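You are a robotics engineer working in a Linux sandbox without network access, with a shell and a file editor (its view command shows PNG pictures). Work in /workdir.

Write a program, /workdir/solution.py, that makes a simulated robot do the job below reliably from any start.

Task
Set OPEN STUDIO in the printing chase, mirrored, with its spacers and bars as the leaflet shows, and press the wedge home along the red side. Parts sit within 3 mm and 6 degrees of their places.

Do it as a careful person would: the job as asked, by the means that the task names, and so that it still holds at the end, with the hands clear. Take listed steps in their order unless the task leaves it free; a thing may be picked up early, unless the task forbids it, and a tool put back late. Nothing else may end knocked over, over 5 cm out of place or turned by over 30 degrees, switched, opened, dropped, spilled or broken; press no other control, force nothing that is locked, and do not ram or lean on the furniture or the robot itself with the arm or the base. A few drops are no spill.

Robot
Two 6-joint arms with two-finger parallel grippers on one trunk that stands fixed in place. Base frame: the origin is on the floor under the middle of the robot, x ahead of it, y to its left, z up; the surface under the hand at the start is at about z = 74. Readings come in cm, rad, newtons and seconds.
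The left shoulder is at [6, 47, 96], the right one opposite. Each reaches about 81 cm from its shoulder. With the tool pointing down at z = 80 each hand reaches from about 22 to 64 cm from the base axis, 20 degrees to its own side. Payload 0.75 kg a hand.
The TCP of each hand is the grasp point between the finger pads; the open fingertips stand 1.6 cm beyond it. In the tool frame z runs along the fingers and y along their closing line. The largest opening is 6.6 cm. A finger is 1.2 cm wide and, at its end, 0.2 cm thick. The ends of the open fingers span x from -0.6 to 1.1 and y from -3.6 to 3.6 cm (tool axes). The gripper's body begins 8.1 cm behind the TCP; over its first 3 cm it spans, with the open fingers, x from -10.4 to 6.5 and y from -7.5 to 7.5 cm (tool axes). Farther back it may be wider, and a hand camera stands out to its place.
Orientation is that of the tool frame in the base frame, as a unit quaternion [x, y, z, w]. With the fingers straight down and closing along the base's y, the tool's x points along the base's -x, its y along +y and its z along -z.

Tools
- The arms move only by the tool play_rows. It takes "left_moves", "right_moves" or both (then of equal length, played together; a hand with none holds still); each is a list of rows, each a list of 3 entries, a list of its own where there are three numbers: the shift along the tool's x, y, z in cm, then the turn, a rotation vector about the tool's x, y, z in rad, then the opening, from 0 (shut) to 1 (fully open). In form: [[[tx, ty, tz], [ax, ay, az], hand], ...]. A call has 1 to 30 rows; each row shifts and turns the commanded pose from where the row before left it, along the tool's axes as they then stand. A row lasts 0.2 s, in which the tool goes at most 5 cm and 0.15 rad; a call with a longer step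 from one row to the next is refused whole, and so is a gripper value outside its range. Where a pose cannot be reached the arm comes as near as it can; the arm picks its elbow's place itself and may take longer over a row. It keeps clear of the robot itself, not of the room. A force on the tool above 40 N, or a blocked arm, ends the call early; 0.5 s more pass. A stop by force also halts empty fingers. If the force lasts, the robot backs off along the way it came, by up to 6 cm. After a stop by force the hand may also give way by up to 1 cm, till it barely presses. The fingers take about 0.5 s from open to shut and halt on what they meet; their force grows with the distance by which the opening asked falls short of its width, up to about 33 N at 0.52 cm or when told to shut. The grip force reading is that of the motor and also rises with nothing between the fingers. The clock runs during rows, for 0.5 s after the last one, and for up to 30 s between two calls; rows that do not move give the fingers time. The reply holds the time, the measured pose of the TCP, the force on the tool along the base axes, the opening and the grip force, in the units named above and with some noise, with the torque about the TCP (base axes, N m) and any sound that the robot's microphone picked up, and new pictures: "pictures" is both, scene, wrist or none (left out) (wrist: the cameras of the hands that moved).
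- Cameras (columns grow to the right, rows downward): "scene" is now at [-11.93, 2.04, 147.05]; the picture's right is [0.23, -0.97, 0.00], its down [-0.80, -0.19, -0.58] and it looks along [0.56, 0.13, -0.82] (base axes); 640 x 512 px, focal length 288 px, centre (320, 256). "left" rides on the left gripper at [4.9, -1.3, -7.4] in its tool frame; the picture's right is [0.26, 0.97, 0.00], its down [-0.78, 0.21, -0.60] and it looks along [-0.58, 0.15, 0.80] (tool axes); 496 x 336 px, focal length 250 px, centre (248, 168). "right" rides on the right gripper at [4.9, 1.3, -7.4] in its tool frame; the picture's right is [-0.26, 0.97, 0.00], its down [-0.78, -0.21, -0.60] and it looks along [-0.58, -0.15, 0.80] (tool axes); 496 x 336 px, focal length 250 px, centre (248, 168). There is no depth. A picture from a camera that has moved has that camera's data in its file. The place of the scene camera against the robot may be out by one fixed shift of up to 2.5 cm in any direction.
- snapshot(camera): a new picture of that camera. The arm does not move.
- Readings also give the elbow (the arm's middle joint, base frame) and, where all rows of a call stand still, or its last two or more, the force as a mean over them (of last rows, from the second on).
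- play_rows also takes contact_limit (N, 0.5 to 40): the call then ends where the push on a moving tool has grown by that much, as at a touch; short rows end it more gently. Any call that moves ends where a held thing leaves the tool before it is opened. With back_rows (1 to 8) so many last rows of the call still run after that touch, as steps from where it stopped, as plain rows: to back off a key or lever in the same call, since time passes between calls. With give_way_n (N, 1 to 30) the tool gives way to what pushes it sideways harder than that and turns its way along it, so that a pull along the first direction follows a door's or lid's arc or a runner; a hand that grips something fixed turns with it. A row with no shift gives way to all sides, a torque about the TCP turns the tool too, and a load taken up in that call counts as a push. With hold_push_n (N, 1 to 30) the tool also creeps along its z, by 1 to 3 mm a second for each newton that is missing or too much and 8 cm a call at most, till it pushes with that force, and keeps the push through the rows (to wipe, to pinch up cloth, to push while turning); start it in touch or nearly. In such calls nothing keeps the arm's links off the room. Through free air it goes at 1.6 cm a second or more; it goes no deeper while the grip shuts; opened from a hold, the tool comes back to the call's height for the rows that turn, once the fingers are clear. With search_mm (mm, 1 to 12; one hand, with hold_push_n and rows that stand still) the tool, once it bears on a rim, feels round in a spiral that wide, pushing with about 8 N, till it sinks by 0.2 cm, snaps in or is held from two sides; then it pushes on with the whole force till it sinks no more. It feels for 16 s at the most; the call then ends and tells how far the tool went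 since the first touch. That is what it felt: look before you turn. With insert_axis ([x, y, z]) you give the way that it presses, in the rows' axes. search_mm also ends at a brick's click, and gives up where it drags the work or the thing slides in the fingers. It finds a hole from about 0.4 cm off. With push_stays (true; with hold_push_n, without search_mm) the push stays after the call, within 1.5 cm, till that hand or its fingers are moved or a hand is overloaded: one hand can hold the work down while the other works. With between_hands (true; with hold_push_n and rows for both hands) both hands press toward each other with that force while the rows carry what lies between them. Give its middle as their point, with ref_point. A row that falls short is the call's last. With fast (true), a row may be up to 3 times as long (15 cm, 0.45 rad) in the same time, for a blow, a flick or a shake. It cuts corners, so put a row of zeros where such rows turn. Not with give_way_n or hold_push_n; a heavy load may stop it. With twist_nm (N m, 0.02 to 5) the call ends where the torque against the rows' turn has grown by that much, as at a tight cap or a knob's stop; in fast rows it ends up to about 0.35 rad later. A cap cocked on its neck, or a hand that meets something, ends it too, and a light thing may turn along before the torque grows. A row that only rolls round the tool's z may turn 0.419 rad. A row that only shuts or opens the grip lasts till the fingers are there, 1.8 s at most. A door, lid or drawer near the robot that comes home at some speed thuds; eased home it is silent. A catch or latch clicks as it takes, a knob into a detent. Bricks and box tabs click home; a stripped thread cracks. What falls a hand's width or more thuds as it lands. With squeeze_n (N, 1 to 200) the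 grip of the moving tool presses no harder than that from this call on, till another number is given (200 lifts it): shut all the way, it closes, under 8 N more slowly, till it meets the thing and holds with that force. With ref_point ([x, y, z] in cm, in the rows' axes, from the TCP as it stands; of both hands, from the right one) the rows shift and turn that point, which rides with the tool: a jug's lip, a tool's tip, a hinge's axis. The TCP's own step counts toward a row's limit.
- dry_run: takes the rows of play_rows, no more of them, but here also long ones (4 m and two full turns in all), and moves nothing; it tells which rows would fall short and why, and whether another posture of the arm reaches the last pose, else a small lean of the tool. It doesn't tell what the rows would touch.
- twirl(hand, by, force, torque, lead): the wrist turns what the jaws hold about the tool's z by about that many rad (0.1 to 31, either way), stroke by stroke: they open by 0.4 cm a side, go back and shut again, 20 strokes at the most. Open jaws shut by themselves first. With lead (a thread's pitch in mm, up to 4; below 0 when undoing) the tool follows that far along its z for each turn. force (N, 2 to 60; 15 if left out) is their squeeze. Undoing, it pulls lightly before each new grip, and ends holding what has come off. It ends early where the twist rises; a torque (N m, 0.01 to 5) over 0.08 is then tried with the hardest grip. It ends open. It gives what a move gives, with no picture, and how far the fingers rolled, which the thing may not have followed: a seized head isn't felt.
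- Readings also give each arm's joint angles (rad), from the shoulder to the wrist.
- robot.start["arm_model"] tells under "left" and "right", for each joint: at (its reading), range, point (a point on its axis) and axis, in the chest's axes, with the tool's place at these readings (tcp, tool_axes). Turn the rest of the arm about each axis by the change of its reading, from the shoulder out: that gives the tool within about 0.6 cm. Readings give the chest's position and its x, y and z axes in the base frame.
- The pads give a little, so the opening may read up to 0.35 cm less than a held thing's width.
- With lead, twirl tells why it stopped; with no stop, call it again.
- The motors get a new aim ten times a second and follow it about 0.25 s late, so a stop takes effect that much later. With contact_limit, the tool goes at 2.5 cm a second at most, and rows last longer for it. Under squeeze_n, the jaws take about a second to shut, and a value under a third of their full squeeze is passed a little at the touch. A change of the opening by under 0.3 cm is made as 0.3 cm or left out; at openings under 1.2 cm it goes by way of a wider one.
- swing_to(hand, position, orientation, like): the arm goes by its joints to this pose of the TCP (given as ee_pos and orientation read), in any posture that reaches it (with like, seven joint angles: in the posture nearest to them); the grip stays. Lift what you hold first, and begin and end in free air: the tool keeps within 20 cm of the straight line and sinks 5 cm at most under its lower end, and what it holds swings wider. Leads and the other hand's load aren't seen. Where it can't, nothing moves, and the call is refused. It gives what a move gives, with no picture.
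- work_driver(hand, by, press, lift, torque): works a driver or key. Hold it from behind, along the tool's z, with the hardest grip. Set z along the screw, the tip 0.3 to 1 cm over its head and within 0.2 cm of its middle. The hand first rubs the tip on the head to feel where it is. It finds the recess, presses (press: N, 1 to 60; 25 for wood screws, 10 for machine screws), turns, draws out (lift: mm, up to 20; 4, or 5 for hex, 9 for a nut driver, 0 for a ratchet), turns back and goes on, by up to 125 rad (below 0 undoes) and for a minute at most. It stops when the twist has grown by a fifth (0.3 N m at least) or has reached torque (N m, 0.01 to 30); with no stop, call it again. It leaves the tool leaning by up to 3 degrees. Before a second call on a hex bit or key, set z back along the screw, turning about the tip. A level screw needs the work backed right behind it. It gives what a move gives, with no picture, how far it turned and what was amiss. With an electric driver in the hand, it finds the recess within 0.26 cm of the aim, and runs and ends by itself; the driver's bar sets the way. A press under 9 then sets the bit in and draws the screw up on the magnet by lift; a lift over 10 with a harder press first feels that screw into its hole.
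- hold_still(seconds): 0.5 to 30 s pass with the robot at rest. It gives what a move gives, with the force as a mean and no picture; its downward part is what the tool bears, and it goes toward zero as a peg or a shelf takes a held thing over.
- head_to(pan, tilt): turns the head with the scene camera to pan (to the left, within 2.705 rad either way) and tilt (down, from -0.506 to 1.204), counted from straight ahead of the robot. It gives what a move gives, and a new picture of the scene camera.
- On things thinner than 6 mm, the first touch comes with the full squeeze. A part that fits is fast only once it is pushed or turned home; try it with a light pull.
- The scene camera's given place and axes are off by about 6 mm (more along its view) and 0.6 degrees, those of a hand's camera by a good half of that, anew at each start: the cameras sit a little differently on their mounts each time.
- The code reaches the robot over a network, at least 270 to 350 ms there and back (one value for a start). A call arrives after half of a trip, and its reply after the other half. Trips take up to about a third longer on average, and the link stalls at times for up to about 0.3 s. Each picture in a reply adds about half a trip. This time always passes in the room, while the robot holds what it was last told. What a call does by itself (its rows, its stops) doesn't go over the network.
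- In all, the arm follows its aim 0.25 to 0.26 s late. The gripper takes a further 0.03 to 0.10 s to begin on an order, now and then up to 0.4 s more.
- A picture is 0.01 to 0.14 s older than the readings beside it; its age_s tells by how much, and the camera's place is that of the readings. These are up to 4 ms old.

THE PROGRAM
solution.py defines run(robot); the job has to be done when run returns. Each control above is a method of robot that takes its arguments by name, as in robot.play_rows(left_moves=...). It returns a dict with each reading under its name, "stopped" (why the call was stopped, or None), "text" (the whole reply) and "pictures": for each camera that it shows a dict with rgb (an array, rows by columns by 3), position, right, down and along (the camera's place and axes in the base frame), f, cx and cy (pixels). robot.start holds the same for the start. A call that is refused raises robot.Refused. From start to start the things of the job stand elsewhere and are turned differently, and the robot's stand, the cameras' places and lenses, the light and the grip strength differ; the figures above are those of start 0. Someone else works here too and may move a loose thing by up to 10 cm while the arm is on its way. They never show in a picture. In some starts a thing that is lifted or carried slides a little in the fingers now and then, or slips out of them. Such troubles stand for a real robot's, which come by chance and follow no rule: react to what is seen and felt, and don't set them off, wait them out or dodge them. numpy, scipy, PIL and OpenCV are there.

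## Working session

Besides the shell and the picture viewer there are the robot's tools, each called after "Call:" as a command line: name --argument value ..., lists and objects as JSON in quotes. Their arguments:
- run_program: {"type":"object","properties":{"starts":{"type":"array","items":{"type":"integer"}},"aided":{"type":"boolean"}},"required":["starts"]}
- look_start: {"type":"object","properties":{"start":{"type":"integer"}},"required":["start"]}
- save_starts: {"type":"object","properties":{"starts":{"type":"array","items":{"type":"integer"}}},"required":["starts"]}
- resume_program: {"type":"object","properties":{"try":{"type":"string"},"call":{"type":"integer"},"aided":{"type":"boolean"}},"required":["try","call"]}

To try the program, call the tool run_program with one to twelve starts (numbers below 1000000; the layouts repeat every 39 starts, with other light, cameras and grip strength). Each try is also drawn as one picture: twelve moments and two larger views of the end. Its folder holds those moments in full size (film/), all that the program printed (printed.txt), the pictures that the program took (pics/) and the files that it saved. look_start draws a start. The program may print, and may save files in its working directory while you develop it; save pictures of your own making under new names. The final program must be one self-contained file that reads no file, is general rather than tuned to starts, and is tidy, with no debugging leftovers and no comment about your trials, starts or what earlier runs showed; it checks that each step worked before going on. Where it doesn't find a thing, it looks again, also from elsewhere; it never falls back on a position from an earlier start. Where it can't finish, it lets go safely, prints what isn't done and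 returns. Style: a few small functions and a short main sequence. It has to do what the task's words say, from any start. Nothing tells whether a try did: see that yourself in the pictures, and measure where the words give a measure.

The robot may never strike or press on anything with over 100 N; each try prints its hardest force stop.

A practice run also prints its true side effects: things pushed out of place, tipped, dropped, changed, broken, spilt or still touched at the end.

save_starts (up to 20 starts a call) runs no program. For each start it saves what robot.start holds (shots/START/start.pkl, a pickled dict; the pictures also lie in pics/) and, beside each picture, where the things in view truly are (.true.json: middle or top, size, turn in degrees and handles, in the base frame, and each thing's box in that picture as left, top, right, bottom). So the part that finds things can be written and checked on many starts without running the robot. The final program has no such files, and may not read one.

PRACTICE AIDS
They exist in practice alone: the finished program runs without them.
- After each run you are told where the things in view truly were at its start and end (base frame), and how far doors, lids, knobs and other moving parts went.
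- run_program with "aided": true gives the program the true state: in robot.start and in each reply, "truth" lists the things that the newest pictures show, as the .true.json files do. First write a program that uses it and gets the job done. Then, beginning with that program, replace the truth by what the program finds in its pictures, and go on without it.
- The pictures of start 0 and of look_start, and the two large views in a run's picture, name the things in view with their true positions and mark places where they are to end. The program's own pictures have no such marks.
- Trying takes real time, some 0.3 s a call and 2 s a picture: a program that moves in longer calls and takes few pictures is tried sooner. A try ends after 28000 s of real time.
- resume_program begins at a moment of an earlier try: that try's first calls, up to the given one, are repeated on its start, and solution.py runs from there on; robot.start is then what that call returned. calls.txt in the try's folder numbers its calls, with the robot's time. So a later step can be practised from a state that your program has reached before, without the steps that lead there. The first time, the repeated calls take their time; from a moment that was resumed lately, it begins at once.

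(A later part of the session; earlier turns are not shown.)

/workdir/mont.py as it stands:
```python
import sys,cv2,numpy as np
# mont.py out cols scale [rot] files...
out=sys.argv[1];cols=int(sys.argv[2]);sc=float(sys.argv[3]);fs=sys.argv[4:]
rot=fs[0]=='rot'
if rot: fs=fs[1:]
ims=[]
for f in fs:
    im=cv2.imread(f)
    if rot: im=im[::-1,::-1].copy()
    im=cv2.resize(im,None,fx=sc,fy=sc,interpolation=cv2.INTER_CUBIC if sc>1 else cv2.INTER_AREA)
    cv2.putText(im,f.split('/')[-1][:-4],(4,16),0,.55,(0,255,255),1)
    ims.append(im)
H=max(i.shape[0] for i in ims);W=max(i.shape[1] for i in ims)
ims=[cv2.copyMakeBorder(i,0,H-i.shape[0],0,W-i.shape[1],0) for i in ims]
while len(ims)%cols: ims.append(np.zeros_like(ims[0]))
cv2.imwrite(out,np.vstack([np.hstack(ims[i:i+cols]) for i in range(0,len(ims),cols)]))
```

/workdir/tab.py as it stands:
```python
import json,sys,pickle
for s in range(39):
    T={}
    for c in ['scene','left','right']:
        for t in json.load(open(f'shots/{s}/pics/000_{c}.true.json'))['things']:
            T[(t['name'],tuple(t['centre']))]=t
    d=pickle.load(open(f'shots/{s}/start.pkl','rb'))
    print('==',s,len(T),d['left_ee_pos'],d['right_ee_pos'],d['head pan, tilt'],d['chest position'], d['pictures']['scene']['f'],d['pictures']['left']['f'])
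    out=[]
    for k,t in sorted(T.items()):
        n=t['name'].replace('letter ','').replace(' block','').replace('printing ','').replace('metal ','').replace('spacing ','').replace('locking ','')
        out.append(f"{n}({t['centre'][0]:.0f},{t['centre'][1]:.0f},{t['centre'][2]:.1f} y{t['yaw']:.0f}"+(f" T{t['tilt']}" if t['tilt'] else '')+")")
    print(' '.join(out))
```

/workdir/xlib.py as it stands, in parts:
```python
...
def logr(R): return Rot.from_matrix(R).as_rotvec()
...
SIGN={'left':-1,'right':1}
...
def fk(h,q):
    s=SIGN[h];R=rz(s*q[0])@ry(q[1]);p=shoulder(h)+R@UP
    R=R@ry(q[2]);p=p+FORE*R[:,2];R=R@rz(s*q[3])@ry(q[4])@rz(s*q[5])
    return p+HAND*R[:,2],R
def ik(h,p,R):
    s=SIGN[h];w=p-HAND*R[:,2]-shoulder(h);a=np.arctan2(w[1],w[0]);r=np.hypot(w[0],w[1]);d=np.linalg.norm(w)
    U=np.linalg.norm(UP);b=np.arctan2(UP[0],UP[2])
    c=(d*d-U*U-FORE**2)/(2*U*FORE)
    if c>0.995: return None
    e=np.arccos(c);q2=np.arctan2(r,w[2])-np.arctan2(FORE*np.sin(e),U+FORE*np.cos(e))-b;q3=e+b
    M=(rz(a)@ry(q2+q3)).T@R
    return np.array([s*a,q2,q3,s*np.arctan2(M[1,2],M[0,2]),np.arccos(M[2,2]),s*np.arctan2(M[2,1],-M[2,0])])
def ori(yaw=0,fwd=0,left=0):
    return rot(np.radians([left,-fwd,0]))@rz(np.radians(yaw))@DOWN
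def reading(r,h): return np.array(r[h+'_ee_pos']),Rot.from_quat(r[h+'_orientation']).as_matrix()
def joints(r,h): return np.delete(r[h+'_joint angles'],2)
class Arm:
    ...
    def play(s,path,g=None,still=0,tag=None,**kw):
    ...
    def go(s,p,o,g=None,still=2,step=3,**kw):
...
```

```bash
cd /workdir && python3 tab.py; cat shots/0/*scene.true.json | head -c 2500; ls shots/0 start0/pics
```

```text
== 0 16 [32.16, 14.69, 105.33] [33.62, -10.73, 104.45] [0.229, 0.958] [0.01, -0.01, 96.01] 288.0 250.5
d(54,43,75.2 y140) e(56,20,76.0 y-90) i(56,24,76.0 y-90) n(44,37,75.6 y96 T18) o(48,20,76.0 y-90) o(56,27,76.0 y-90) p(40,18,75.2 y123) s(36,30,75.2 y-32) t(66,29,75.2 y96) u(48,24,76.0 y-90) wedge(50,-16,76.1 y-90) spacer(43,-20,74.9 y58 T90) spacer(46,-12,75.6 y0) chase(52,4,74.8 y-90) bar(54,-16,75.6 y-90) bar(58,-16,75.6 y-90)
== 1 16 [44.51, 35.15, 102.06] [28.69, -2.09, 104.6] [0.169, 0.857] [-0.01, 0.0, 96.0] 290.3 250.5
d(56,45,76.0 y-90) e(67,42,75.2 y27) i(56,34,76.0 y-90) n(44,52,75.2 y-68) o(48,30,76.0 y-90) o(56,37,76.0 y-90) p(51,26,76.0 y92) s(33,30,75.2 y-123) t(56,27,76.0 y-90) u(43,30,75.2 y-23) wedge(45,-7,75.5 y-179 T90) spacer(41,-13,74.8 y-35) spacer(46,-2,75.6 y0) chase(52,14,74.8 y-90) bar(54,-6,75.6 y-90) bar(58,-6,75.6 y-90)
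== 2 16 [36.29, 20.76, 103.39] [34.28, -8.0, 96.97] [0.086, 0.904] [0.0, -0.01, 95.99] 273.1 250.5
d(55,42,75.2 y147) e(66,31,75.2 y36) i(61,31,75.6 y-102 T15) n(35,40,75.2 y-86) o(50,20,76.0 y171) o(56,27,76.0 y-90) p(37,16,75.2 y28) s(33,23,75.2 y-141) t(56,17,76.0 y-90) u(48,24,76.0 y-90) wedge(50,-16,76.1 y-90) spacer(40,-23,74.8 y0) spacer(46,-12,75.6 y0) chase(52,4,74.8 y-90) bar(54,-26,75.5 y89 T6) bar(58,-16,75.6 y-90)
== 3 16 [33.92, 9.91, 99.02] [37.84, -17.4, 98.68] [-0.058, 0.878] [-0.02, -0.02, 96.0] 316.1 250.5
d(39,32,75.2 y-148) e(56,16,76.0 y57) i(62,22,75.2 y45) n(35,23,75.2 y-59) o(48,10,76.0 y-90) o(67,21,75.2 y-150) p(48,7,76.0 y-90) s(34,13,75.2 y13) t(56,7,76.0 y-90) u(48,14,76.0 y-90) wedge(50,-26,76.1 y-90) spacer(42,-23,74.9 y-157 T90) spacer(46,-27,75.6 y-98) chase(52,-6,74.8 y-90) bar(54,-26,75.6 y-90) bar(58,-26,75.6 y-90)
== 4 16 [32.5, 14.11, 104.65] [32.17, -14.5, 104.17] [0.086, 0.745] [-0.0, -0.0, 95.99] 262.5 250.5
d(55,37,76.0 y159) e(66,30,75.2 y17) i(50,17,76.0 y174) n(34,37,75.2 y-30) o(44,29,75.6 y-90 T20) o(56,27,76.0 y-90) p(39,18,75.2 y-73) s(48,32,76.0 y-90) t(56,17,76.0 y-90) u(45,22,76.0 y37) wedge(50,-20,75.5 y88 T90) spacer(44,-21,75.4 y-149 T22) spacer(46,-12,75.6 y0) chase(52,4,74.8 y-88) bar(54,-16,75.6 y-90) bar(58,-16,75.6 y-90)
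== 5 16 [31.47, 16.2, 106.97] [33.85, -9.76, 102.06] [0.089, 0.693] [0.01, 0.01, 95.99] 249.2 250.5
d(55,38,75.7 y58 T18) e(56,20,76.0 y-90) i(56,26,76.0 y-54) n(40,40,75.2 y89) o(48,20,76.0 y-90) o(67,33,75.2 y34) p(40,18,75.2 y119) s(34,19,75.2 y-61) t(56,17,76.0 y-90) u(48,24,76.0 y-90) wedge(50,-16,76.1 y-90) spacer(45,-24,75.6 y18) spacer(46,-9,75.6 y95) chase(52,4,74.8 y-90) bar(54,-16,75.6 y-90) bar(65,-23,75.3 y-26 T4)
== 6 16 [32.92, 12.96, 99.29] [36.8, -19.62, 99.13] [0.18, 0.81] [-0.0, 0.0, 95.98] 278.8 250.5
d(52,36,75.2 y-23) e(58,16,76.0 y17) i(62,23,75.2 y35) n(46,39,75.2 y-55) o(48,16,76.0 y-90) o(67,26,75.2 y10) p(39,-0,75.2 y128) s(39,15,75.2 y-29) t(56,12,76.0 y-90) u(48,19,76.0 y-90) wedge(50,-21,76.1 y-90) spacer(43,-29,75.2 y82 T14) spacer(46,-17,75.6 y0) chase(52,-1,74.8 y-88) bar(54,-21,75.6 y-90) bar(58,-21,75.6 y-90)
== 7 16 [35.23, 22.47, 105.76] [34.74, -5.69, 102.93] [0.202, 0.894] [0.0, 0.02, 96.02] 280.9 250.5
d(35,39,75.2 y120) e(56,26,76.0 y-90) i(52,30,76.0 y179) n(44,46,75.2 y53) o(48,26,76.0 y-90) o(66,36,75.2 y5) p(38,14,75.2 y-47) s(48,37,76.0 y-90) t(56,22,76.0 y-90) u(43,28,75.6 y-120 T16) wedge(50,-11,76.1 y-90) spacer(46,-7,75.6 y0) spacer(47,-18,75.6 y-97) chase(52,10,74.8 y-88) bar(58,-11,75.6 y-90) bar(60,-20,74.8 y1)
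== 8 16 [27.21, 9.92, 106.28] [35.34, -22.26, 103.91] [-0.021, 1.087] [0.0, -0.01, 95.99] 307.2 250.5
d(42,34,75.2 y104) e(46,9,76.0 y163) i(46,14,76.0 y-90) n(34,28,75.6 y-128 T19) o(22,14,75.2 y160) o(46,17,76.0 y-90) p(31,7,75.2 y149) s(38,22,76.0 y-90) t(57,20,75.2 y117) u(38,11,76.0 y-63) wedge(40,-26,76.1 y-90) spacer(30,-23,74.8 y-135) spacer(35,-19,75.6 y74) chase(42,-6,74.8 y-93) bar(44,-26,75.6 y-90) bar(48,-26,75.6 y-90)
== 9 16 [32.04, 15.02, 103.96] [33.0, -12.56, 104.71] [0.283, 0.902] [0.01, 0.01, 96.01] 283.6 250.5
d(58,40,75.2 y-179) e(72,31,75.2 y-29) i(58,22,76.0 y-153) n(63,39,75.6 y5 T17) o(54,20,76.0 y-90) o(61,27,76.0 y-90) p(46,15,75.2 y101) s(44,26,75.2 y15) t(59,18,76.0 y75) u(47,21,75.2 y-176) wedge(45,-18,74.7 y87 T90) spacer(48,-18,74.9 y17 T90) spacer(51,-12,75.6 y0) chase(57,4,74.8 y-90) bar(59,-16,75.6 y-90) bar(63,-16,75.6 y-90)
== 10 16 [41.35, 37.28, 98.42] [28.65, -2.78, 106.78] [0.319, 0.768] [0.0, -0.0, 96.02] 309.0 250.5
d(34,45,75.2 y-14) e(56,30,76.0 y-90) i(58,36,76.0 y80) n(40,54,75.2 y52) o(48,30,76.0 y-90) o(66,39,75.2 y-111) p(38,24,75.2 y-75) s(35,34,75.2 y174) t(56,27,76.0 y-90) u(48,34,76.0 y-90) wedge(50,-6,76.1 y-90) spacer(45,-13,75.6 y-56) spacer(46,1,75.6 y-19) chase(52,14,74.8 y-89) bar(54,-6,75.6 y-90) bar(58,-6,75.6 y-90)
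== 11 16 [38.55, 24.59, 99.17] [28.02, -7.12, 105.65] [0.07, 1.002] [-0.0, 0.01, 96.0] 254.5 250.5
d(45,41,75.2 y-93) e(61,20,76.0 y-90) i(61,24,76.0 y-90) n(64,44,75.2 y-44) o(54,20,76.0 y-90) o(61,27,76.0 y-90) p(43,17,75.2 y11) s(44,26,75.2 y-105) t(71,31,75.2 y-51) u(48,20,75.5 y-74 T15) wedge(55,-16,76.1 y-90) spacer(48,-15,75.3 y46 T14) spacer(50,-8,75.6 y-83) chase(57,4,74.8 y-90) bar(59,-16,75.6 y-90) bar(63,-16,75.6 y-90)
== 12 16 [36.22, 20.91, 98.46] [27.89, -7.38, 104.52] [0.204, 0.956] [-0.01, 0.01, 96.0] 278.0 250.5
d(56,43,75.2 y124) e(56,20,76.0 y-90) i(67,33,75.2 y-84) n(37,40,75.2 y112) o(42,25,75.2 y-177) o(65,29,75.2 y123) p(38,18,75.2 y-88) s(38,32,75.2 y-112) t(56,17,76.0 y-90) u(51,20,76.0 y166) wedge(50,-16,76.1 y-90) spacer(45,-9,75.6 y-107) spacer(49,-26,74.9 y98 T90) chase(52,3,74.8 y-89) bar(54,-16,75.6 y-90) bar(58,-16,75.6 y-90)
== 13 16 [35.44, 22.17, 106.44] [27.83, -7.6, 106.26] [0.236, 0.958] [0.0, -0.01, 95.99] 292.9 250.5
d(49,43,75.2 y88) e(56,22,76.0 y127) i(64,30,75.2 y138) n(56,43,75.2 y-122) o(48,20,76.0 y-90) o(56,27,76.0 y-90) p(51,15,76.0 y77) s(34,28,75.2 y-31) t(56,17,76.0 y-90) u(43,23,75.5 y-99 T15) wedge(50,-16,76.1 y-90) spacer(46,-20,75.6 y0) spacer(46,-12,75.6 y0) chase(52,4,74.8 y-90) bar(54,-16,75.6 y-90) bar(58,-16,75.6 y-90)
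== 14 16 [27.82, 7.94, 106.29] [32.23, -14.41, 100.25] [-0.192, 0.885] [0.01, -0.0, 96.01] 271.7 250.5
d(56,34,75.2 y16) e(66,20,75.2 y-94) i(61,21,75.2 y-173) n(39,29,75.2 y56) o(51,12,76.0 y-2) o(56,17,76.0 y-90) p(40,8,75.2 y82) s(48,22,76.0 y-90) t(56,7,76.0 y-90) u(43,14,75.6 y-123 T13) wedge(50,-26,76.1 y-90) spacer(43,-27,75.3 y38 T17) spacer(46,-17,75.6 y-112) chase(52,-6,74.8 y-90) bar(54,-26,75.6 y-90) bar(58,-26,75.6 y-90)
== 15 16 [32.42, 13.99, 101.79] [40.1, -23.92, 101.66] [-0.035, 0.995] [0.0, -0.01, 96.0] 295.9 250.5
d(59,31,76.0 y48) e(65,27,75.2 y-54) i(56,17,76.0 y26) n(46,34,75.5 y61 T18) o(42,17,75.2 y-115) o(56,22,76.0 y-90) p(36,4,75.2 y-87) s(37,19,75.2 y4) t(52,12,76.0 y-107) u(42,24,75.2 y-172) wedge(50,-21,76.1 y-90) spacer(41,-30,74.8 y107) spacer(46,-17,75.6 y0) chase(52,-1,74.8 y-90) bar(54,-21,75.6 y-90) bar(58,-21,75.6 y-90)
== 16 16 [37.01, 19.34, 97.26] [34.28, -8.22, 102.62] [0.209, 0.934] [0.01, -0.0, 96.02] 256.4 250.5
d(43,45,75.2 y136) e(61,26,76.0 y-90) i(71,35,75.2 y12) n(50,38,76.0 y177) o(54,26,76.0 y-90) o(61,32,76.0 y-90) p(43,19,75.2 y180) s(42,32,75.2 y3) t(58,22,76.0 y92) u(48,26,75.5 y36 T23) wedge(44,-20,74.7 y-113 T90) spacer(47,-6,74.9 y166 T90) spacer(57,-14,75.6 y150) chase(57,8,74.8 y-91) bar(63,-22,74.8 y174 T90) bar(63,-11,75.6 y-90)
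== 17 16 [32.23, 14.5, 100.09] [32.73, -13.26, 104.58] [0.192, 0.883] [0.0, 0.0, 96.0] 317.3 250.5
d(43,44,75.2 y-48) e(63,32,75.2 y40) i(67,30,75.2 y178) n(49,42,75.2 y173) o(48,20,76.0 y-90) o(56,27,76.0 y-90) p(38,4,75.2 y56) s(39,19,75.2 y-81) t(55,20,76.0 y73) u(48,24,76.0 y-90) wedge(50,-16,76.1 y-90) spacer(44,-23,75.3 y139 T18) spacer(46,-12,75.6 y0) chase(52,4,74.8 y-90) bar(54,-19,75.6 y90) bar(58,-16,75.6 y-90)
== 18 16 [32.02, 15.05, 100.74] [33.2, -11.6, 102.6] [-0.038, 1.087] [0.01, -0.01, 96.0] 269.3 250.5
d(56,42,75.2 y71) e(56,20,76.0 y-90) i(63,28,75.2 y-65) n(37,40,75.2 y10) o(42,20,75.2 y164) o(54,26,76.0 y-128) p(37,7,75.2 y-27) s(40,29,75.2 y-39) t(56,17,76.0 y-90) u(48,24,76.0 y-90) wedge(50,-16,76.1 y-90) spacer(40,-13,74.8 y-16) spacer(46,-12,75.6 y0) chase(52,4,74.8 y-90) bar(54,-16,75.6 y-90) bar(58,-16,75.6 y-90)
== 19 16 [34.81, 23.26, 104.29] [28.34, -5.49, 106.32] [0.225, 1.004] [-0.0, 0.01, 95.98] 331.1 250.5
d(40,42,75.2 y63) e(56,26,76.0 y-90) i(65,35,75.2 y-166) n(40,48,75.2 y57) o(48,26,76.0 y-90) o(56,30,76.0 y159) p(41,22,75.2 y152) s(36,30,75.2 y-60) t(56,22,76.0 y-90) u(42,27,75.2 y65) wedge(50,-11,76.1 y-90) spacer(42,-10,74.8 y31) spacer(46,-7,75.6 y0) chase(52,9,74.8 y-90) bar(54,-15,75.6 y-90) bar(65,-16,75.3 y162 T4)
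== 20 16 [36.34, 20.61, 100.63] [27.8, -7.84, 105.93] [0.318, 0.723] [-0.01, -0.01, 95.99] 298.0 250.5
d(58,46,75.2 y96) e(61,26,76.0 y-90) i(61,29,76.0 y-90) n(43,41,75.2 y-97) o(47,25,75.2 y148) o(71,36,75.2 y157) p(54,22,76.0 y-90) s(40,26,75.2 y67) t(61,22,76.0 y-90) u(54,29,76.0 y-90) wedge(55,-15,75.5 y84 T90) spacer(51,-8,75.6 y103) spacer(51,-2,75.6 y31) chase(57,9,74.8 y-90) bar(59,-11,75.6 y-90) bar(63,-11,75.6 y-90)
== 21 16 [32.61, 13.76, 98.96] [33.3, -11.5, 102.89] [0.232, 1.007] [-0.01, -0.0, 96.0] 249.8 250.5
d(40,40,75.2 y-54) e(56,20,76.0 y-90) i(67,31,75.2 y-153) n(58,44,75.2 y46) o(48,20,76.0 y-90) o(62,31,75.2 y-179) p(37,4,75.2 y83) s(38,31,75.2 y-148) t(56,17,76.0 y-90) u(42,24,75.2 y47) wedge(50,-16,76.1 y-90) spacer(43,-19,74.9 y45 T90) spacer(45,-8,75.6 y18) chase(52,4,74.8 y-90) bar(54,-16,75.6 y-90) bar(58,-16,75.6 y-90)
== 22 16 [37.96, 22.77, 98.18] [33.65, -10.47, 104.24] [0.276, 0.899] [-0.02, -0.02, 95.99] 316.3 250.5
d(40,40,75.2 y-44) e(66,30,75.2 y-170) i(62,33,74.6 y-121 T90) n(46,41,75.2 y-138) o(42,19,75.2 y3) o(56,27,76.0 y-90) p(36,17,75.2 y-1) s(37,27,75.2 y116) t(56,17,76.0 y-90) u(48,24,76.0 y-90) wedge(50,-16,76.1 y-90) spacer(46,-26,74.8 y-79) spacer(46,-9,75.6 y-123) chase(52,4,74.8 y-90) bar(54,-16,75.6 y-90) bar(58,-16,75.6 y-90)
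== 23 16 [31.64, 34.57, 107.98] [28.69, -2.25, 106.03] [0.311, 0.808] [0.0, -0.0, 96.02] 273.7 250.5
d(44,54,75.2 y165) e(46,30,76.0 y-90) i(52,43,75.2 y-6) n(39,48,75.7 y-22 T18) o(38,30,76.0 y-90) o(46,37,76.0 y-90) p(27,16,75.2 y139) s(23,40,75.2 y-51) t(46,27,76.0 y-90) u(38,34,76.0 y-90) wedge(32,-7,74.7 y95 T90) spacer(36,-2,75.6 y0) spacer(39,-11,75.6 y-115) chase(42,14,74.8 y-90) bar(44,-6,75.6 y-90) bar(48,-6,75.6 y-90)
== 24 16 [27.97, 7.33, 106.52] [42.84, -27.08, 99.96] [0.096, 0.88] [-0.0, -0.01, 95.98] 268.8 250.5
d(41,34,75.2 y-45) e(61,19,75.2 y-180) i(65,21,75.2 y65) n(40,25,75.2 y-109) o(42,14,75.2 y-22) o(56,14,76.0 y-30) p(39,4,75.2 y28) s(48,22,76.0 y-90) t(56,7,76.0 y-90) u(48,14,76.0 y-90) wedge(50,-26,76.1 y-90) spacer(45,-26,75.6 y-95) spacer(47,-20,75.6 y-17) chase(52,-6,74.8 y-88) bar(54,-26,75.6 y-90) bar(58,-26,75.6 y-90)
== 25 16 [44.96, 27.31, 97.52] [28.0, -6.93, 104.72] [0.024, 0.838] [-0.01, -0.01, 96.01] 279.0 250.5
d(48,35,76.0 y-90) e(56,20,76.0 y-90) i(67,33,75.2 y117) n(47,43,75.2 y146) o(42,21,75.2 y-87) o(57,24,76.0 y93) p(38,10,75.2 y-98) s(33,20,75.2 y106) t(56,17,76.0 y-90) u(48,24,76.0 y-90) wedge(50,-16,76.1 y-90) spacer(44,-25,74.8 y-113) spacer(46,-9,75.6 y-91) chase(52,4,74.8 y-90) bar(54,-16,75.6 y-90) bar(56,-26,74.8 y-1)
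== 26 16 [36.87, 24.44, 98.1] [33.8, -9.72, 101.45] [0.002, 0.784] [0.02, 0.01, 96.01] 296.8 250.5
d(40,36,75.2 y-111) e(56,20,76.0 y-90) i(63,29,75.2 y178) n(52,44,75.2 y105) o(42,24,75.2 y-23) o(64,33,75.2 y93) p(48,17,76.0 y-90) s(48,32,76.0 y-90) t(56,17,76.0 y-90) u(48,24,76.0 y-90) wedge(50,-16,76.1 y-90) spacer(42,-21,74.9 y163 T90) spacer(46,-12,75.6 y0) chase(52,4,74.8 y-90) bar(54,-16,75.6 y-90) bar(58,-16,75.6 y-90)
== 27 16 [31.26, 16.69, 107.41] [33.56, -10.76, 99.97] [0.309, 0.735] [-0.02, 0.0, 96.01] 271.8 250.5
d(38,37,75.2 y-147) e(66,30,75.2 y-1) i(56,24,76.0 y-90) n(56,43,75.2 y-87) o(48,20,76.0 y-90) o(56,27,76.0 y-90) p(47,16,76.0 y-92) s(35,22,75.2 y-94) t(56,17,76.0 y-90) u(48,24,76.0 y-90) wedge(50,-16,76.1 y-90) spacer(33,-11,74.8 y-51) spacer(46,-12,75.6 y0) chase(52,4,74.8 y-90) bar(54,-16,75.6 y-90) bar(58,-16,75.6 y-90)
== 28 16 [41.25, 35.79, 101.96] [34.98, -3.14, 99.31] [0.356, 1.035] [-0.0, 0.02, 96.01] 329.7 250.5
d(42,43,75.8 y63 T22) e(46,26,76.0 y-90) i(46,29,76.0 y-90) n(26,41,75.2 y-171) o(38,26,76.0 y-90) o(55,36,75.2 y-52) p(32,22,75.2 y-86) s(22,32,75.2 y-110) t(46,22,76.0 y-90) u(38,29,76.0 y-90) wedge(40,-11,76.1 y-90) spacer(30,-15,74.8 y-44) spacer(34,-4,75.5 y66 T20) chase(42,9,74.8 y-90) bar(44,-11,75.6 y-90) bar(55,-17,75.3 y-16 T4)
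== 29 16 [36.48, 20.39, 102.01] [33.43, -11.34, 101.04] [0.07, 0.904] [-0.0, 0.0, 96.01] 259.9 250.5
d(53,44,75.2 y71) e(61,20,76.0 y-90) i(61,25,76.0 y-33) n(50,38,75.7 y-118 T18) o(48,24,75.2 y-25) o(59,17,76.0 y-89) p(50,16,76.0 y-71) s(40,24,75.2 y-57) t(70,30,75.2 y-103) u(54,24,76.0 y-90) wedge(55,-16,76.1 y-90) spacer(46,-13,74.8 y67) spacer(51,-12,75.6 y0) chase(57,4,74.8 y-90) bar(59,-16,75.6 y-90) bar(63,-16,75.6 y-90)
== 30 16 [35.69, 21.79, 106.48] [38.5, -15.78, 97.38] [0.157, 0.925] [0.02, -0.0, 96.0] 301.9 250.5
d(40,41,75.2 y-71) e(56,20,76.0 y-90) i(57,27,76.0 y-19) n(59,41,75.2 y-86) o(43,21,75.6 y140 T22) o(62,30,75.2 y4) p(38,7,75.2 y-39) s(35,21,75.2 y18) t(56,17,76.0 y-90) u(48,24,76.0 y-90) wedge(50,-16,76.1 y-90) spacer(41,-24,74.8 y-102) spacer(45,-12,75.6 y143) chase(52,5,74.8 y-90) bar(54,-16,75.6 y-90) bar(58,-16,75.6 y-90)
== 31 16 [46.13, 33.65, 98.63] [33.6, -10.71, 101.68] [0.234, 0.972] [-0.01, -0.02, 96.01] 311.7 250.5
d(61,47,75.2 y-22) e(63,32,76.0 y-84) i(61,29,76.0 y-90) n(44,43,75.2 y172) o(54,26,76.0 y-90) o(71,38,75.2 y131) p(42,16,75.2 y-58) s(41,24,75.2 y-88) t(61,22,76.0 y-90) u(54,29,76.0 y-90) wedge(45,-20,75.2 y-179 T70) spacer(45,-14,74.8 y-99) spacer(51,-7,75.6 y0) chase(57,9,74.8 y-88) bar(59,-11,75.6 y-90) bar(63,-11,75.6 y-90)
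== 32 16 [45.6, 28.61, 97.67] [33.89, -9.57, 98.99] [0.054, 0.864] [0.01, 0.01, 96.0] 322.0 250.5
d(40,42,75.2 y85) e(62,28,75.2 y7) i(66,33,75.2 y112) n(50,39,75.6 y-12 T17) o(48,20,76.0 y-90) o(56,27,76.0 y-90) p(48,17,76.0 y-90) s(35,22,75.2 y-159) t(56,17,76.0 y-90) u(48,24,76.0 y-90) wedge(40,-19,75.2 y2 T90) spacer(42,-24,74.8 y41) spacer(49,-10,75.6 y119) chase(52,4,74.8 y-90) bar(54,-16,75.6 y-90) bar(58,-16,75.6 y-90)
== 33 16 [27.25, 9.96, 105.51] [32.54, -13.73, 99.54] [0.031, 0.939] [0.01, 0.01, 95.99] 308.5 250.5
d(32,37,75.2 y-55) e(44,13,76.0 y-167) i(56,24,75.2 y-178) n(41,36,75.2 y-6) o(33,16,75.6 y-38 T22) o(45,20,76.0 y117) p(38,12,76.0 y-90) s(38,27,76.0 y-90) t(51,24,75.2 y-171) u(39,16,76.0 y57) wedge(41,-27,75.5 y-95 T90) spacer(31,-24,74.8 y49) spacer(34,-17,75.4 y-87 T19) chase(42,-2,74.8 y-92) bar(44,-21,75.6 y-90) bar(48,-21,75.6 y-90)
== 34 16 [43.72, 24.75, 97.21] [32.76, -13.15, 100.87] [0.286, 0.942] [0.01, -0.01, 95.98] 246.2 250.5
d(39,38,75.2 y82) e(56,20,76.0 y-90) i(63,27,75.2 y92) n(57,43,75.2 y145) o(42,22,75.2 y70) o(65,32,75.2 y-99) p(41,17,75.2 y-94) s(34,30,75.2 y-74) t(58,17,76.0 y90) u(48,21,76.0 y-36) wedge(50,-16,76.1 y-90) spacer(40,-23,74.8 y40) spacer(44,-11,75.4 y68 T17) chase(52,4,74.8 y-90) bar(54,-16,75.6 y-90) bar(58,-16,75.6 y-90)
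== 35 16 [37.02, 19.43, 103.07] [33.85, -9.64, 101.49] [0.25, 1.056] [-0.0, -0.01, 95.99] 272.1 250.5
d(56,42,75.2 y-4) e(56,20,76.0 y-90) i(67,33,75.2 y-55) n(43,32,75.6 y105 T15) o(48,20,76.0 y-90) o(66,27,75.2 y86) p(37,18,75.2 y71) s(48,32,76.0 y-90) t(56,17,76.0 y-90) u(43,20,75.6 y77 T16) wedge(40,-22,74.7 y65 T90) spacer(46,-8,75.6 y-31) spacer(49,-25,74.8 y-87) chase(53,5,74.8 y-91) bar(54,-12,75.6 y-84) bar(58,-16,75.6 y-90)
== 36 16 [32.4, 14.23, 105.8] [32.3, -14.31, 104.05] [0.003, 0.834] [0.0, -0.0, 96.0] 262.1 250.5
d(64,38,75.6 y74 T26) e(73,30,75.2 y-49) i(58,22,76.0 y156) n(44,41,75.2 y43) o(54,20,76.0 y-90) o(66,30,75.6 y-57 T13) p(42,15,75.2 y86) s(38,24,75.2 y-107) t(61,17,76.0 y-90) u(54,24,76.0 y-90) wedge(55,-16,76.1 y-90) spacer(46,-18,74.8 y-55) spacer(50,-10,75.6 y15) chase(57,4,74.8 y-90) bar(59,-16,75.6 y-90) bar(63,-16,75.6 y-90)
== 37 16 [44.72, 39.83, 98.79] [28.0, -7.19, 103.77] [0.333, 0.853] [-0.0, 0.01, 96.01] 274.2 250.5
d(44,48,75.2 y-79) e(46,26,76.0 y-90) i(46,29,76.0 y-90) n(33,39,75.6 y16 T21) o(33,33,75.5 y68 T18) o(53,36,75.2 y-174) p(29,22,75.2 y38) s(28,34,75.2 y148) t(48,32,76.0 y88) u(38,29,76.0 y-90) wedge(41,-16,75.5 y88 T90) spacer(36,-12,75.6 y175) spacer(40,-6,75.6 y-15) chase(42,9,74.8 y-90) bar(44,-11,75.6 y-90) bar(48,-11,75.6 y-90)
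== 38 16 [26.22, 12.45, 106.82] [28.01, -6.67, 94.87] [-0.038, 0.935] [0.01, -0.02, 96.0] 329.6 250.5
d(41,34,76.0 y-33) e(51,20,76.0 y-90) i(50,17,76.0 y-99) n(45,41,75.2 y14) o(44,20,76.0 y-90) o(51,27,76.0 y-90) p(44,17,76.0 y-90) s(31,28,75.2 y167) t(62,30,75.2 y75) u(44,24,76.0 y-90) wedge(41,-26,75.0 y0 T102) spacer(35,-14,74.8 y9) spacer(41,-12,75.6 y0) chase(47,4,74.8 y-90) bar(49,-16,75.6 y-90) bar(53,-16,75.6 y-90)
shots/0:
pics
start.pkl

start0/pics:
000_left.json
000_left.png
000_right.json
000_right.png
000_scene.json
000_scene.pngcat: 'shots/0/*scene.true.json': No such file or directory
```

View /workdir/start0/pics/000_scene.png

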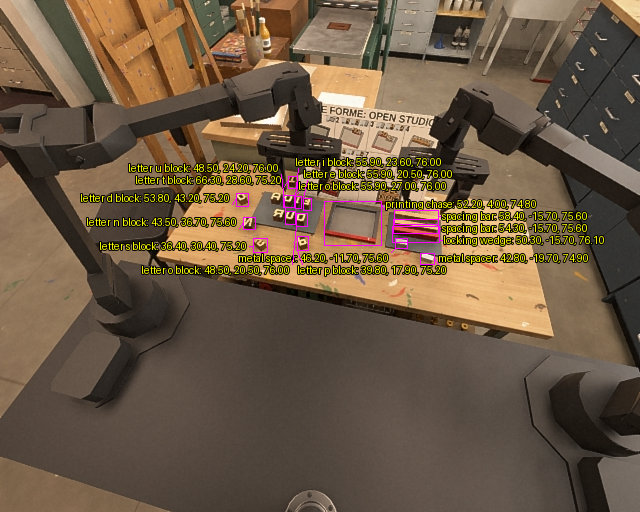

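```bash
cd /workdir && ls runs/005_start0/pics | head -80; ls runs/006_start5/pics | head -70; python3 mont.py v/a.png 3 1 rot shots/{0,9,16,22,31,38}/pics/000_left.png shots/{0,9,16,22,31,38}/pics/000_right.png
```

```text
000_left.json
000_left.png
000_right.json
000_right.png
000_scene.json
000_scene.png
008_left.json
008_left.png
013_left.json
013_left.png
018_left.json
018_left.png
023_left.json
023_left.png
032_left.json
032_left.png
037_left.json
037_left.png
042_left.json
042_left.png
047_left.json
047_left.png
056_left.json
056_left.png
061_left.json
061_left.png
066_left.json
066_left.png
071_left.json
071_left.png
080_left.json
080_left.png
085_left.json
085_left.png
090_left.json
090_left.png
095_left.json
095_left.png
104_left.json
104_left.png
109_left.json
109_left.png
114_left.json
114_left.png
119_left.json
119_left.png
128_left.json
128_left.png
133_left.json
133_left.png
137_left.json
137_left.png
142_left.json
142_left.png
148_left.json
148_left.png
150_left.json
150_left.png
153_left.json
153_left.png
155_left.json
155_left.png
158_left.json
158_left.png
160_left.json
160_left.png
162_left.json
162_left.png
165_left.json
165_left.png
167_left.json
167_left.png
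170_left.json
170_left.png
000_left.json
000_left.png
000_right.json
000_right.png
000_scene.json
000_scene.png
002_left.json
002_left.png
006_left.json
006_left.png
009_left.json
009_left.png
010_left.json
010_left.png
012_left.json
012_left.png
013_left.json
013_left.png
015_left.json
015_left.png
016_left.json
016_left.png
018_left.json
018_left.png
020_left.json
020_left.png
021_left.json
021_left.png
023_left.json
023_left.png
024_left.json
024_left.png
026_left.json
026_left.png
027_left.json
027_left.png
029_left.json
029_left.png
030_left.json
030_left.png
032_left.json
032_left.png
034_left.json
034_left.png
036_left.json
036_left.png
038_left.json
038_left.png
041_left.json
041_left.png
042_left.json
042_left.png
044_left.json
044_left.png
047_left.json
047_left.png
048_left.json
048_left.png
049_left.json
049_left.png
051_left.json
051_left.png
052_left.json
052_left.png
053_left.json
053_left.png
055_left.json
055_left.png
056_left.json
056_left.png
```

View /workdir/v/a.png

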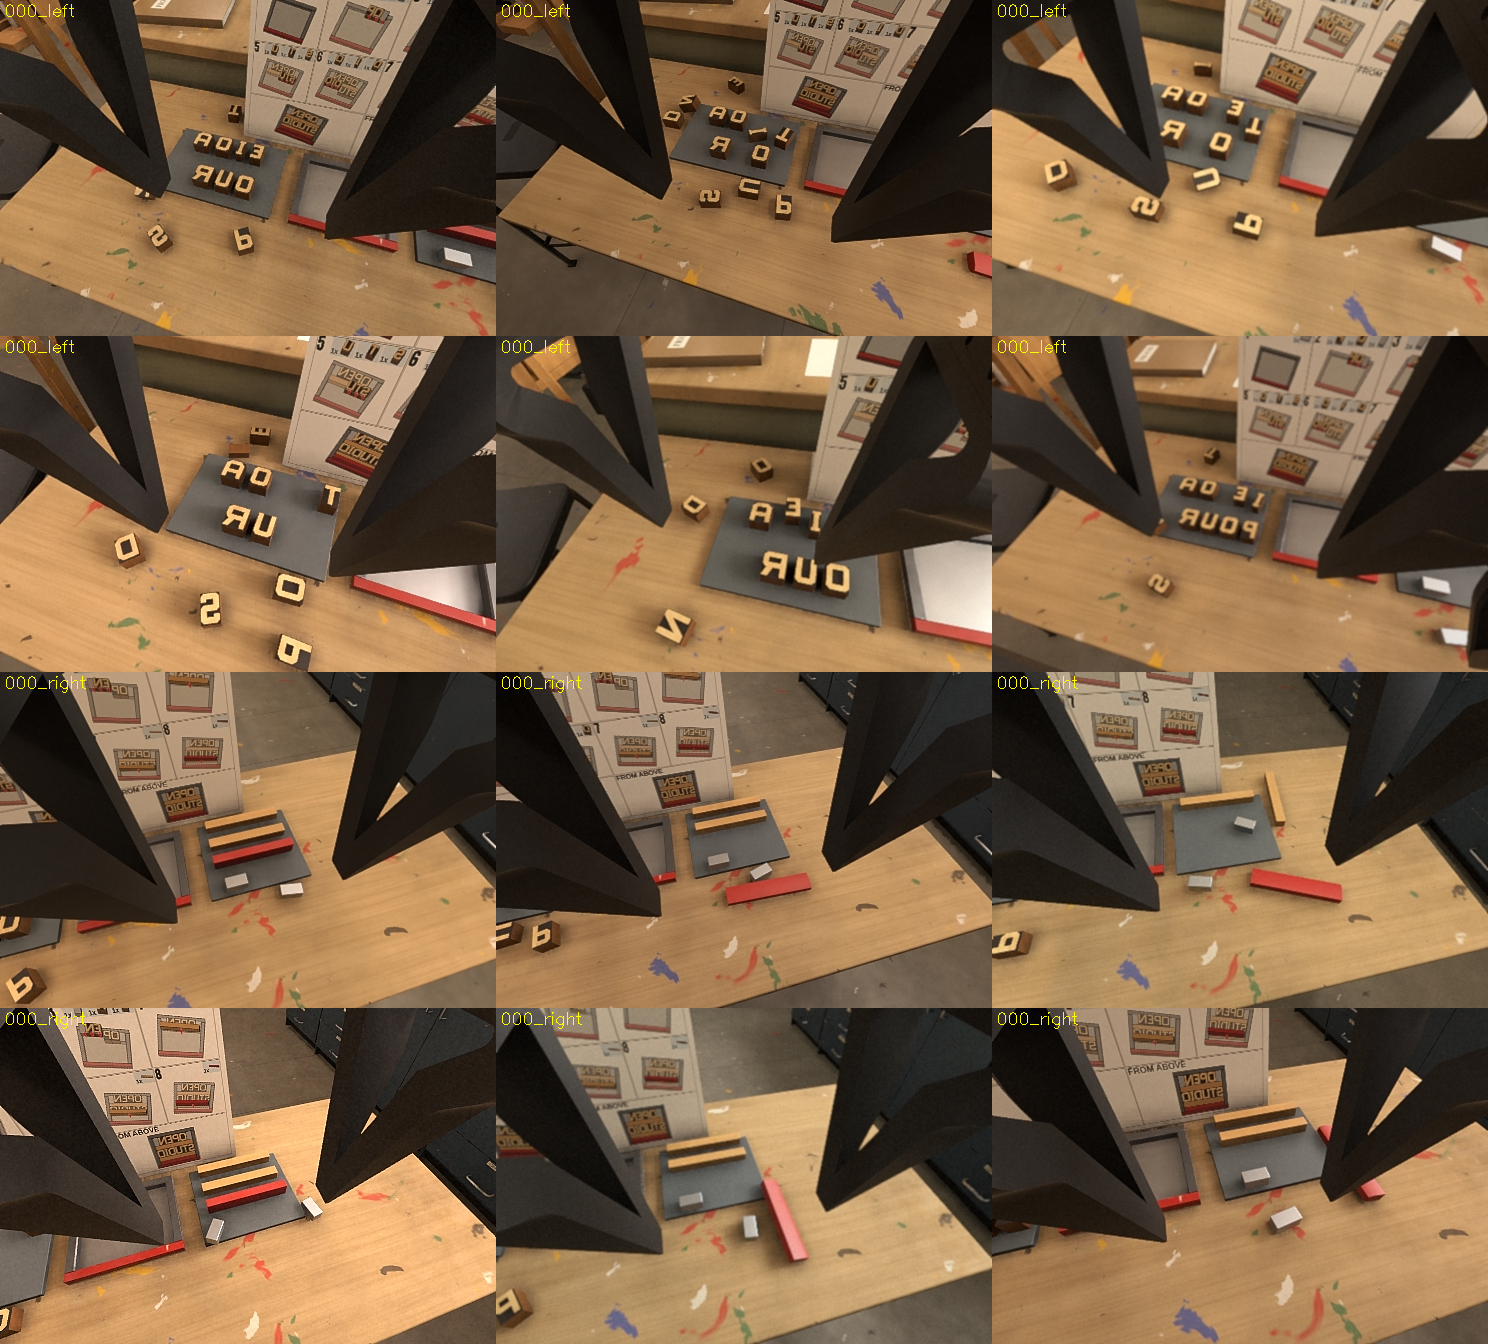

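```bash
cd /workdir
cat > e5.py <<'E'
def fine(r,h):
    p,R=reading(r,h);q=joints(r,h)
    for _ in range(2):
        p0,R0=fk(h,q);J=np.array([np.r_[fk(h,q+d)[0]-p0,logr(fk(h,q+d)[1]@R0.T)]/1e-5 for d in np.eye(6)*1e-5]).T
    return q
def run(robot):
    rng=np.random.default_rng(1);out=[]
    for h,P,o in (('left',(33,6,86),(90,0,-10)),('right',(33,-3,86),(-90,0,10))):
        a=Arm(robot,h);a.go((26,-25*SIGN[h],100),(0,0,0))
        if h=='left':
            b=Arm(robot,'right');b.go((26,-25,100),(0,0,0));keep=b
        else: a=keep;a.go((26,-25,100),(0,0,0))
        a.go(P,o);qc=ik(h,a.p,a.R)
        def step(dq,tag,still=1,n=1):
            nonlocal qc
            path=[fk(h,qc+dq*t) for t in np.arange(1,n+1)/n];qc=qc+dq
            r=a.play(path,still=still);out.append((h,tag,qc.copy(),joints(r,h),reading(r,h),r[h+'_wrist_force'],r['clock']))
        for size,n in ((.1,24),(.3,10),(1.,5)):
            for sg in (1,-1):
                for k in range(n): step(np.radians(size*sg)*np.ones(6),('stair',size,sg))
        for k in range(6): step(np.zeros(6),('idle',0,0))
        for k in range(30): step(np.radians(rng.uniform(1.5,3,6))*(1 if k%4<2 else -1),('rand',0,0),n=1+k%3)
        if h=='left': a.go((26,25,100),(0,0,0))
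    pickle.dump(out,open('ctl.pkl','wb'))
E
cat xlib.py e5.py > solution.py
```

```text
(no output)
```

Call:
run_program --starts '[0,5,24]'

```text
start 0: the program crashed; ended at 152 s after 118 calls; force stops 0; side effects: none; picture: runs/008_start0/film.png
truly, at the start (base frame, cm): printing chase middle [52.2, 4.0, 74.8], turned -90.0 degrees; metal spacer middle [46.2, -11.7, 75.6], turned 0.0 degrees; letter o block middle [55.9, 27.0, 76.0], turned -90.0 degrees; letter p block middle [39.8, 17.9, 75.2], turned 123.0 degrees; letter e block middle [55.9, 20.5, 76.0], turned -90.0 degrees; letter n block middle [43.5, 36.7, 75.6], turned 96.0 degrees; metal spacer middle [42.8, -19.7, 74.9], turned 58.0 degrees; spacing bar middle [58.4, -15.7, 75.6], turned -90.0 degrees; letter s block middle [36.4, 30.4, 75.2], turned -32.0 degrees; letter t block middle [66.3, 28.6, 75.2], turned 96.0 degrees; letter u block middle [48.5, 24.2, 76.0], turned -90.0 degrees; letter d block middle [53.8, 43.2, 75.2], turned 140.0 degrees; letter i block middle [55.9, 23.6, 76.0], turned -90.0 degrees; letter o block middle [48.5, 20.5, 76.0], turned -90.0 degrees; spacing bar middle [54.3, -15.7, 75.6], turned -90.0 degrees; locking wedge middle [50.3, -15.7, 76.1], turned -90.0 degrees
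truly, at the end (base frame, cm): printing chase middle [52.2, 4.0, 74.8], turned -90.0 degrees; metal spacer middle [46.2, -11.7, 75.6], turned 0.0 degrees; letter o block middle [55.9, 27.0, 76.0], turned -90.0 degrees; letter p block middle [39.8, 17.9, 75.2], turned 123.0 degrees; letter e block middle [55.9, 20.5, 76.0], turned -90.0 degrees; letter n block middle [43.5, 36.7, 75.6], turned 96.0 degrees; metal spacer middle [42.8, -19.7, 74.9], turned 58.0 degrees; spacing bar middle [58.4, -15.7, 75.6], turned -90.0 degrees; letter s block middle [36.4, 30.4, 75.2], turned -32.0 degrees; letter t block middle [66.3, 28.6, 75.2], turned 96.0 degrees; letter u block middle [48.5, 24.2, 76.0], turned -90.0 degrees; letter i block middle [55.9, 23.6, 76.0], turned -90.0 degrees; letter o block middle [48.5, 20.5, 76.0], turned -90.0 degrees; spacing bar middle [54.3, -15.7, 75.6], turned -90.0 degrees; locking wedge middle [50.3, -15.7, 76.1], turned -90.0 degrees; letter r block middle [48.5, 28.0, 76.0], turned -90.0 degrees
Traceback (most recent call last):
  File "solution.py", line 83, in run
    if h=='left': a.go((26,25,100),(0,0,0))
                  ~~~~^^^^^^^^^^^^^^^^^^^^^
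  File "solution.py", line 55, in go
    return s.play(path,g,still,**kw)
           ~~~~~~^^^^^^^^^^^^^^^^^^^
  File "solution.py", line 41, in play
    r=s.robot.play_rows(**{s.h+'_moves':rows},**kw)
Refused: row 1 steps farther than a row can; nothing moved

start 5: the program crashed; ended at 159 s after 118 calls; force stops 0; side effects: none; picture: runs/008_start5/film.png
truly, at the start (base frame, cm): printing chase middle [52.2, 4.0, 74.8], turned -90.0 degrees; metal spacer middle [45.7, -9.4, 75.6], turned 95.0 degrees; letter o block middle [67.1, 32.9, 75.2], turned 34.0 degrees; letter p block middle [40.4, 18.5, 75.2], turned 119.0 degrees; letter e block middle [55.9, 20.5, 76.0], turned -90.0 degrees; letter n block middle [40.3, 40.3, 75.2], turned 89.0 degrees; metal spacer middle [45.3, -23.6, 75.6], turned 18.0 degrees; spacing bar middle [65.4, -22.7, 75.3], turned -26.0 degrees; letter s block middle [33.9, 19.0, 75.2], turned -61.0 degrees; letter t block middle [55.9, 16.8, 76.0], turned -90.0 degrees; letter u block middle [48.5, 24.2, 76.0], turned -90.0 degrees; letter d block middle [55.1, 38.2, 75.7], turned 58.0 degrees; letter i block middle [55.9, 26.3, 76.0], turned -54.0 degrees; letter o block middle [48.5, 20.5, 76.0], turned -90.0 degrees; spacing bar middle [54.3, -15.7, 75.6], turned -90.0 degrees; locking wedge middle [50.3, -15.7, 76.1], turned -90.0 degrees
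truly, at the end (base frame, cm): printing chase middle [52.2, 4.0, 74.8], turned -90.0 degrees; metal spacer middle [45.7, -9.4, 75.6], turned 95.0 degrees; letter o block middle [67.1, 32.9, 75.2], turned 34.0 degrees; letter p block middle [40.4, 18.5, 75.2], turned 119.0 degrees; letter e block middle [55.9, 20.5, 76.0], turned -90.0 degrees; letter n block middle [40.3, 40.3, 75.2], turned 89.0 degrees; metal spacer middle [45.3, -23.6, 75.6], turned 18.0 degrees; spacing bar middle [65.4, -22.7, 75.3], turned -26.0 degrees; letter s block middle [33.9, 19.0, 75.2], turned -61.0 degrees; letter t block middle [55.9, 16.8, 76.0], turned -90.0 degrees; letter u block middle [48.5, 24.2, 76.0], turned -90.0 degrees; letter d block middle [55.1, 38.2, 75.7], turned 58.0 degrees; letter i block middle [55.9, 26.3, 76.0], turned -54.0 degrees; letter o block middle [48.5, 20.5, 76.0], turned -90.0 degrees; spacing bar middle [54.3, -15.7, 75.6], turned -90.0 degrees; locking wedge middle [50.3, -15.7, 76.1], turned -90.0 degrees
Traceback (most recent call last):
  File "solution.py", line 83, in run
    if h=='left': a.go((26,25,100),(0,0,0))
                  ~~~~^^^^^^^^^^^^^^^^^^^^^
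  File "solution.py", line 55, in go
    return s.play(path,g,still,**kw)
           ~~~~~~^^^^^^^^^^^^^^^^^^^
  File "solution.py", line 41, in play
    r=s.robot.play_rows(**{s.h+'_moves':rows},**kw)
Refused: row 1 steps farther than a row can; nothing moved

start 24: the program crashed; ended at 158 s after 118 calls; force stops 0; side effects: none; picture: runs/008_start24/film.png
truly, at the start (base frame, cm): printing chase middle [52.1, -6.3, 74.8], turned -88.0 degrees; metal spacer middle [46.7, -20.1, 75.6], turned -17.0 degrees; letter o block middle [56.2, 14.4, 76.0], turned -30.0 degrees; letter p block middle [39.0, 4.0, 75.2], turned 28.0 degrees; letter e block middle [61.0, 18.6, 75.2], turned -180.0 degrees; letter n block middle [40.3, 24.6, 75.2], turned -109.0 degrees; metal spacer middle [45.1, -26.5, 75.6], turned -95.0 degrees; spacing bar middle [58.4, -25.7, 75.6], turned -90.0 degrees; letter s block middle [48.5, 21.7, 76.0], turned -90.0 degrees; letter t block middle [55.9, 6.9, 76.0], turned -90.0 degrees; letter u block middle [48.5, 14.2, 76.0], turned -90.0 degrees; letter d block middle [40.9, 34.0, 75.2], turned -45.0 degrees; letter i block middle [65.3, 21.4, 75.2], turned 65.0 degrees; letter o block middle [42.2, 13.6, 75.2], turned -22.0 degrees; spacing bar middle [54.3, -25.7, 75.6], turned -90.0 degrees; locking wedge middle [50.3, -25.7, 76.1], turned -90.0 degrees
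truly, at the end (base frame, cm): printing chase middle [52.1, -6.3, 74.8], turned -88.0 degrees; metal spacer middle [46.7, -20.1, 75.6], turned -17.0 degrees; letter o block middle [56.2, 14.4, 76.0], turned -30.0 degrees; letter p block middle [39.0, 4.0, 75.2], turned 28.0 degrees; letter e block middle [61.0, 18.6, 75.2], turned -180.0 degrees; letter n block middle [40.3, 24.6, 75.2], turned -109.0 degrees; metal spacer middle [45.1, -26.5, 75.6], turned -95.0 degrees; spacing bar middle [58.4, -25.7, 75.6], turned -90.0 degrees; letter s block middle [48.5, 21.7, 76.0], turned -90.0 degrees; letter t block middle [55.9, 6.9, 76.0], turned -90.0 degrees; letter u block middle [48.5, 14.2, 76.0], turned -90.0 degrees; letter d block middle [40.9, 34.0, 75.2], turned -45.0 degrees; letter i block middle [65.3, 21.4, 75.2], turned 65.0 degrees; letter o block middle [42.2, 13.6, 75.2], turned -22.0 degrees; spacing bar middle [54.3, -25.7, 75.6], turned -90.0 degrees; locking wedge middle [50.3, -25.7, 76.1], turned -90.0 degrees
Traceback (most recent call last):
  File "solution.py", line 83, in run
    if h=='left': a.go((26,25,100),(0,0,0))
                  ~~~~^^^^^^^^^^^^^^^^^^^^^
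  File "solution.py", line 55, in go
    return s.play(path,g,still,**kw)
           ~~~~~~^^^^^^^^^^^^^^^^^^^
  File "solution.py", line 41, in play
    r=s.robot.play_rows(**{s.h+'_moves':rows},**kw)
Refused: row 1 steps farther than a row can; nothing moved
```

```bash
cd /workdir && python3 - <<'E'
s=open('e5.py').read()
s=s.replace("        if h=='left': a.go((26,25,100),(0,0,0))","        step(ik(h,np.array(P,float),ori(*o))-qc,('back',0,0),n=8)\n        if h=='left': a.go((26,25,100),(0,0,0))")
open('e5.py','w').write(s)
E
cat xlib.py e5.py > solution.py
```

```text
(no output)
```

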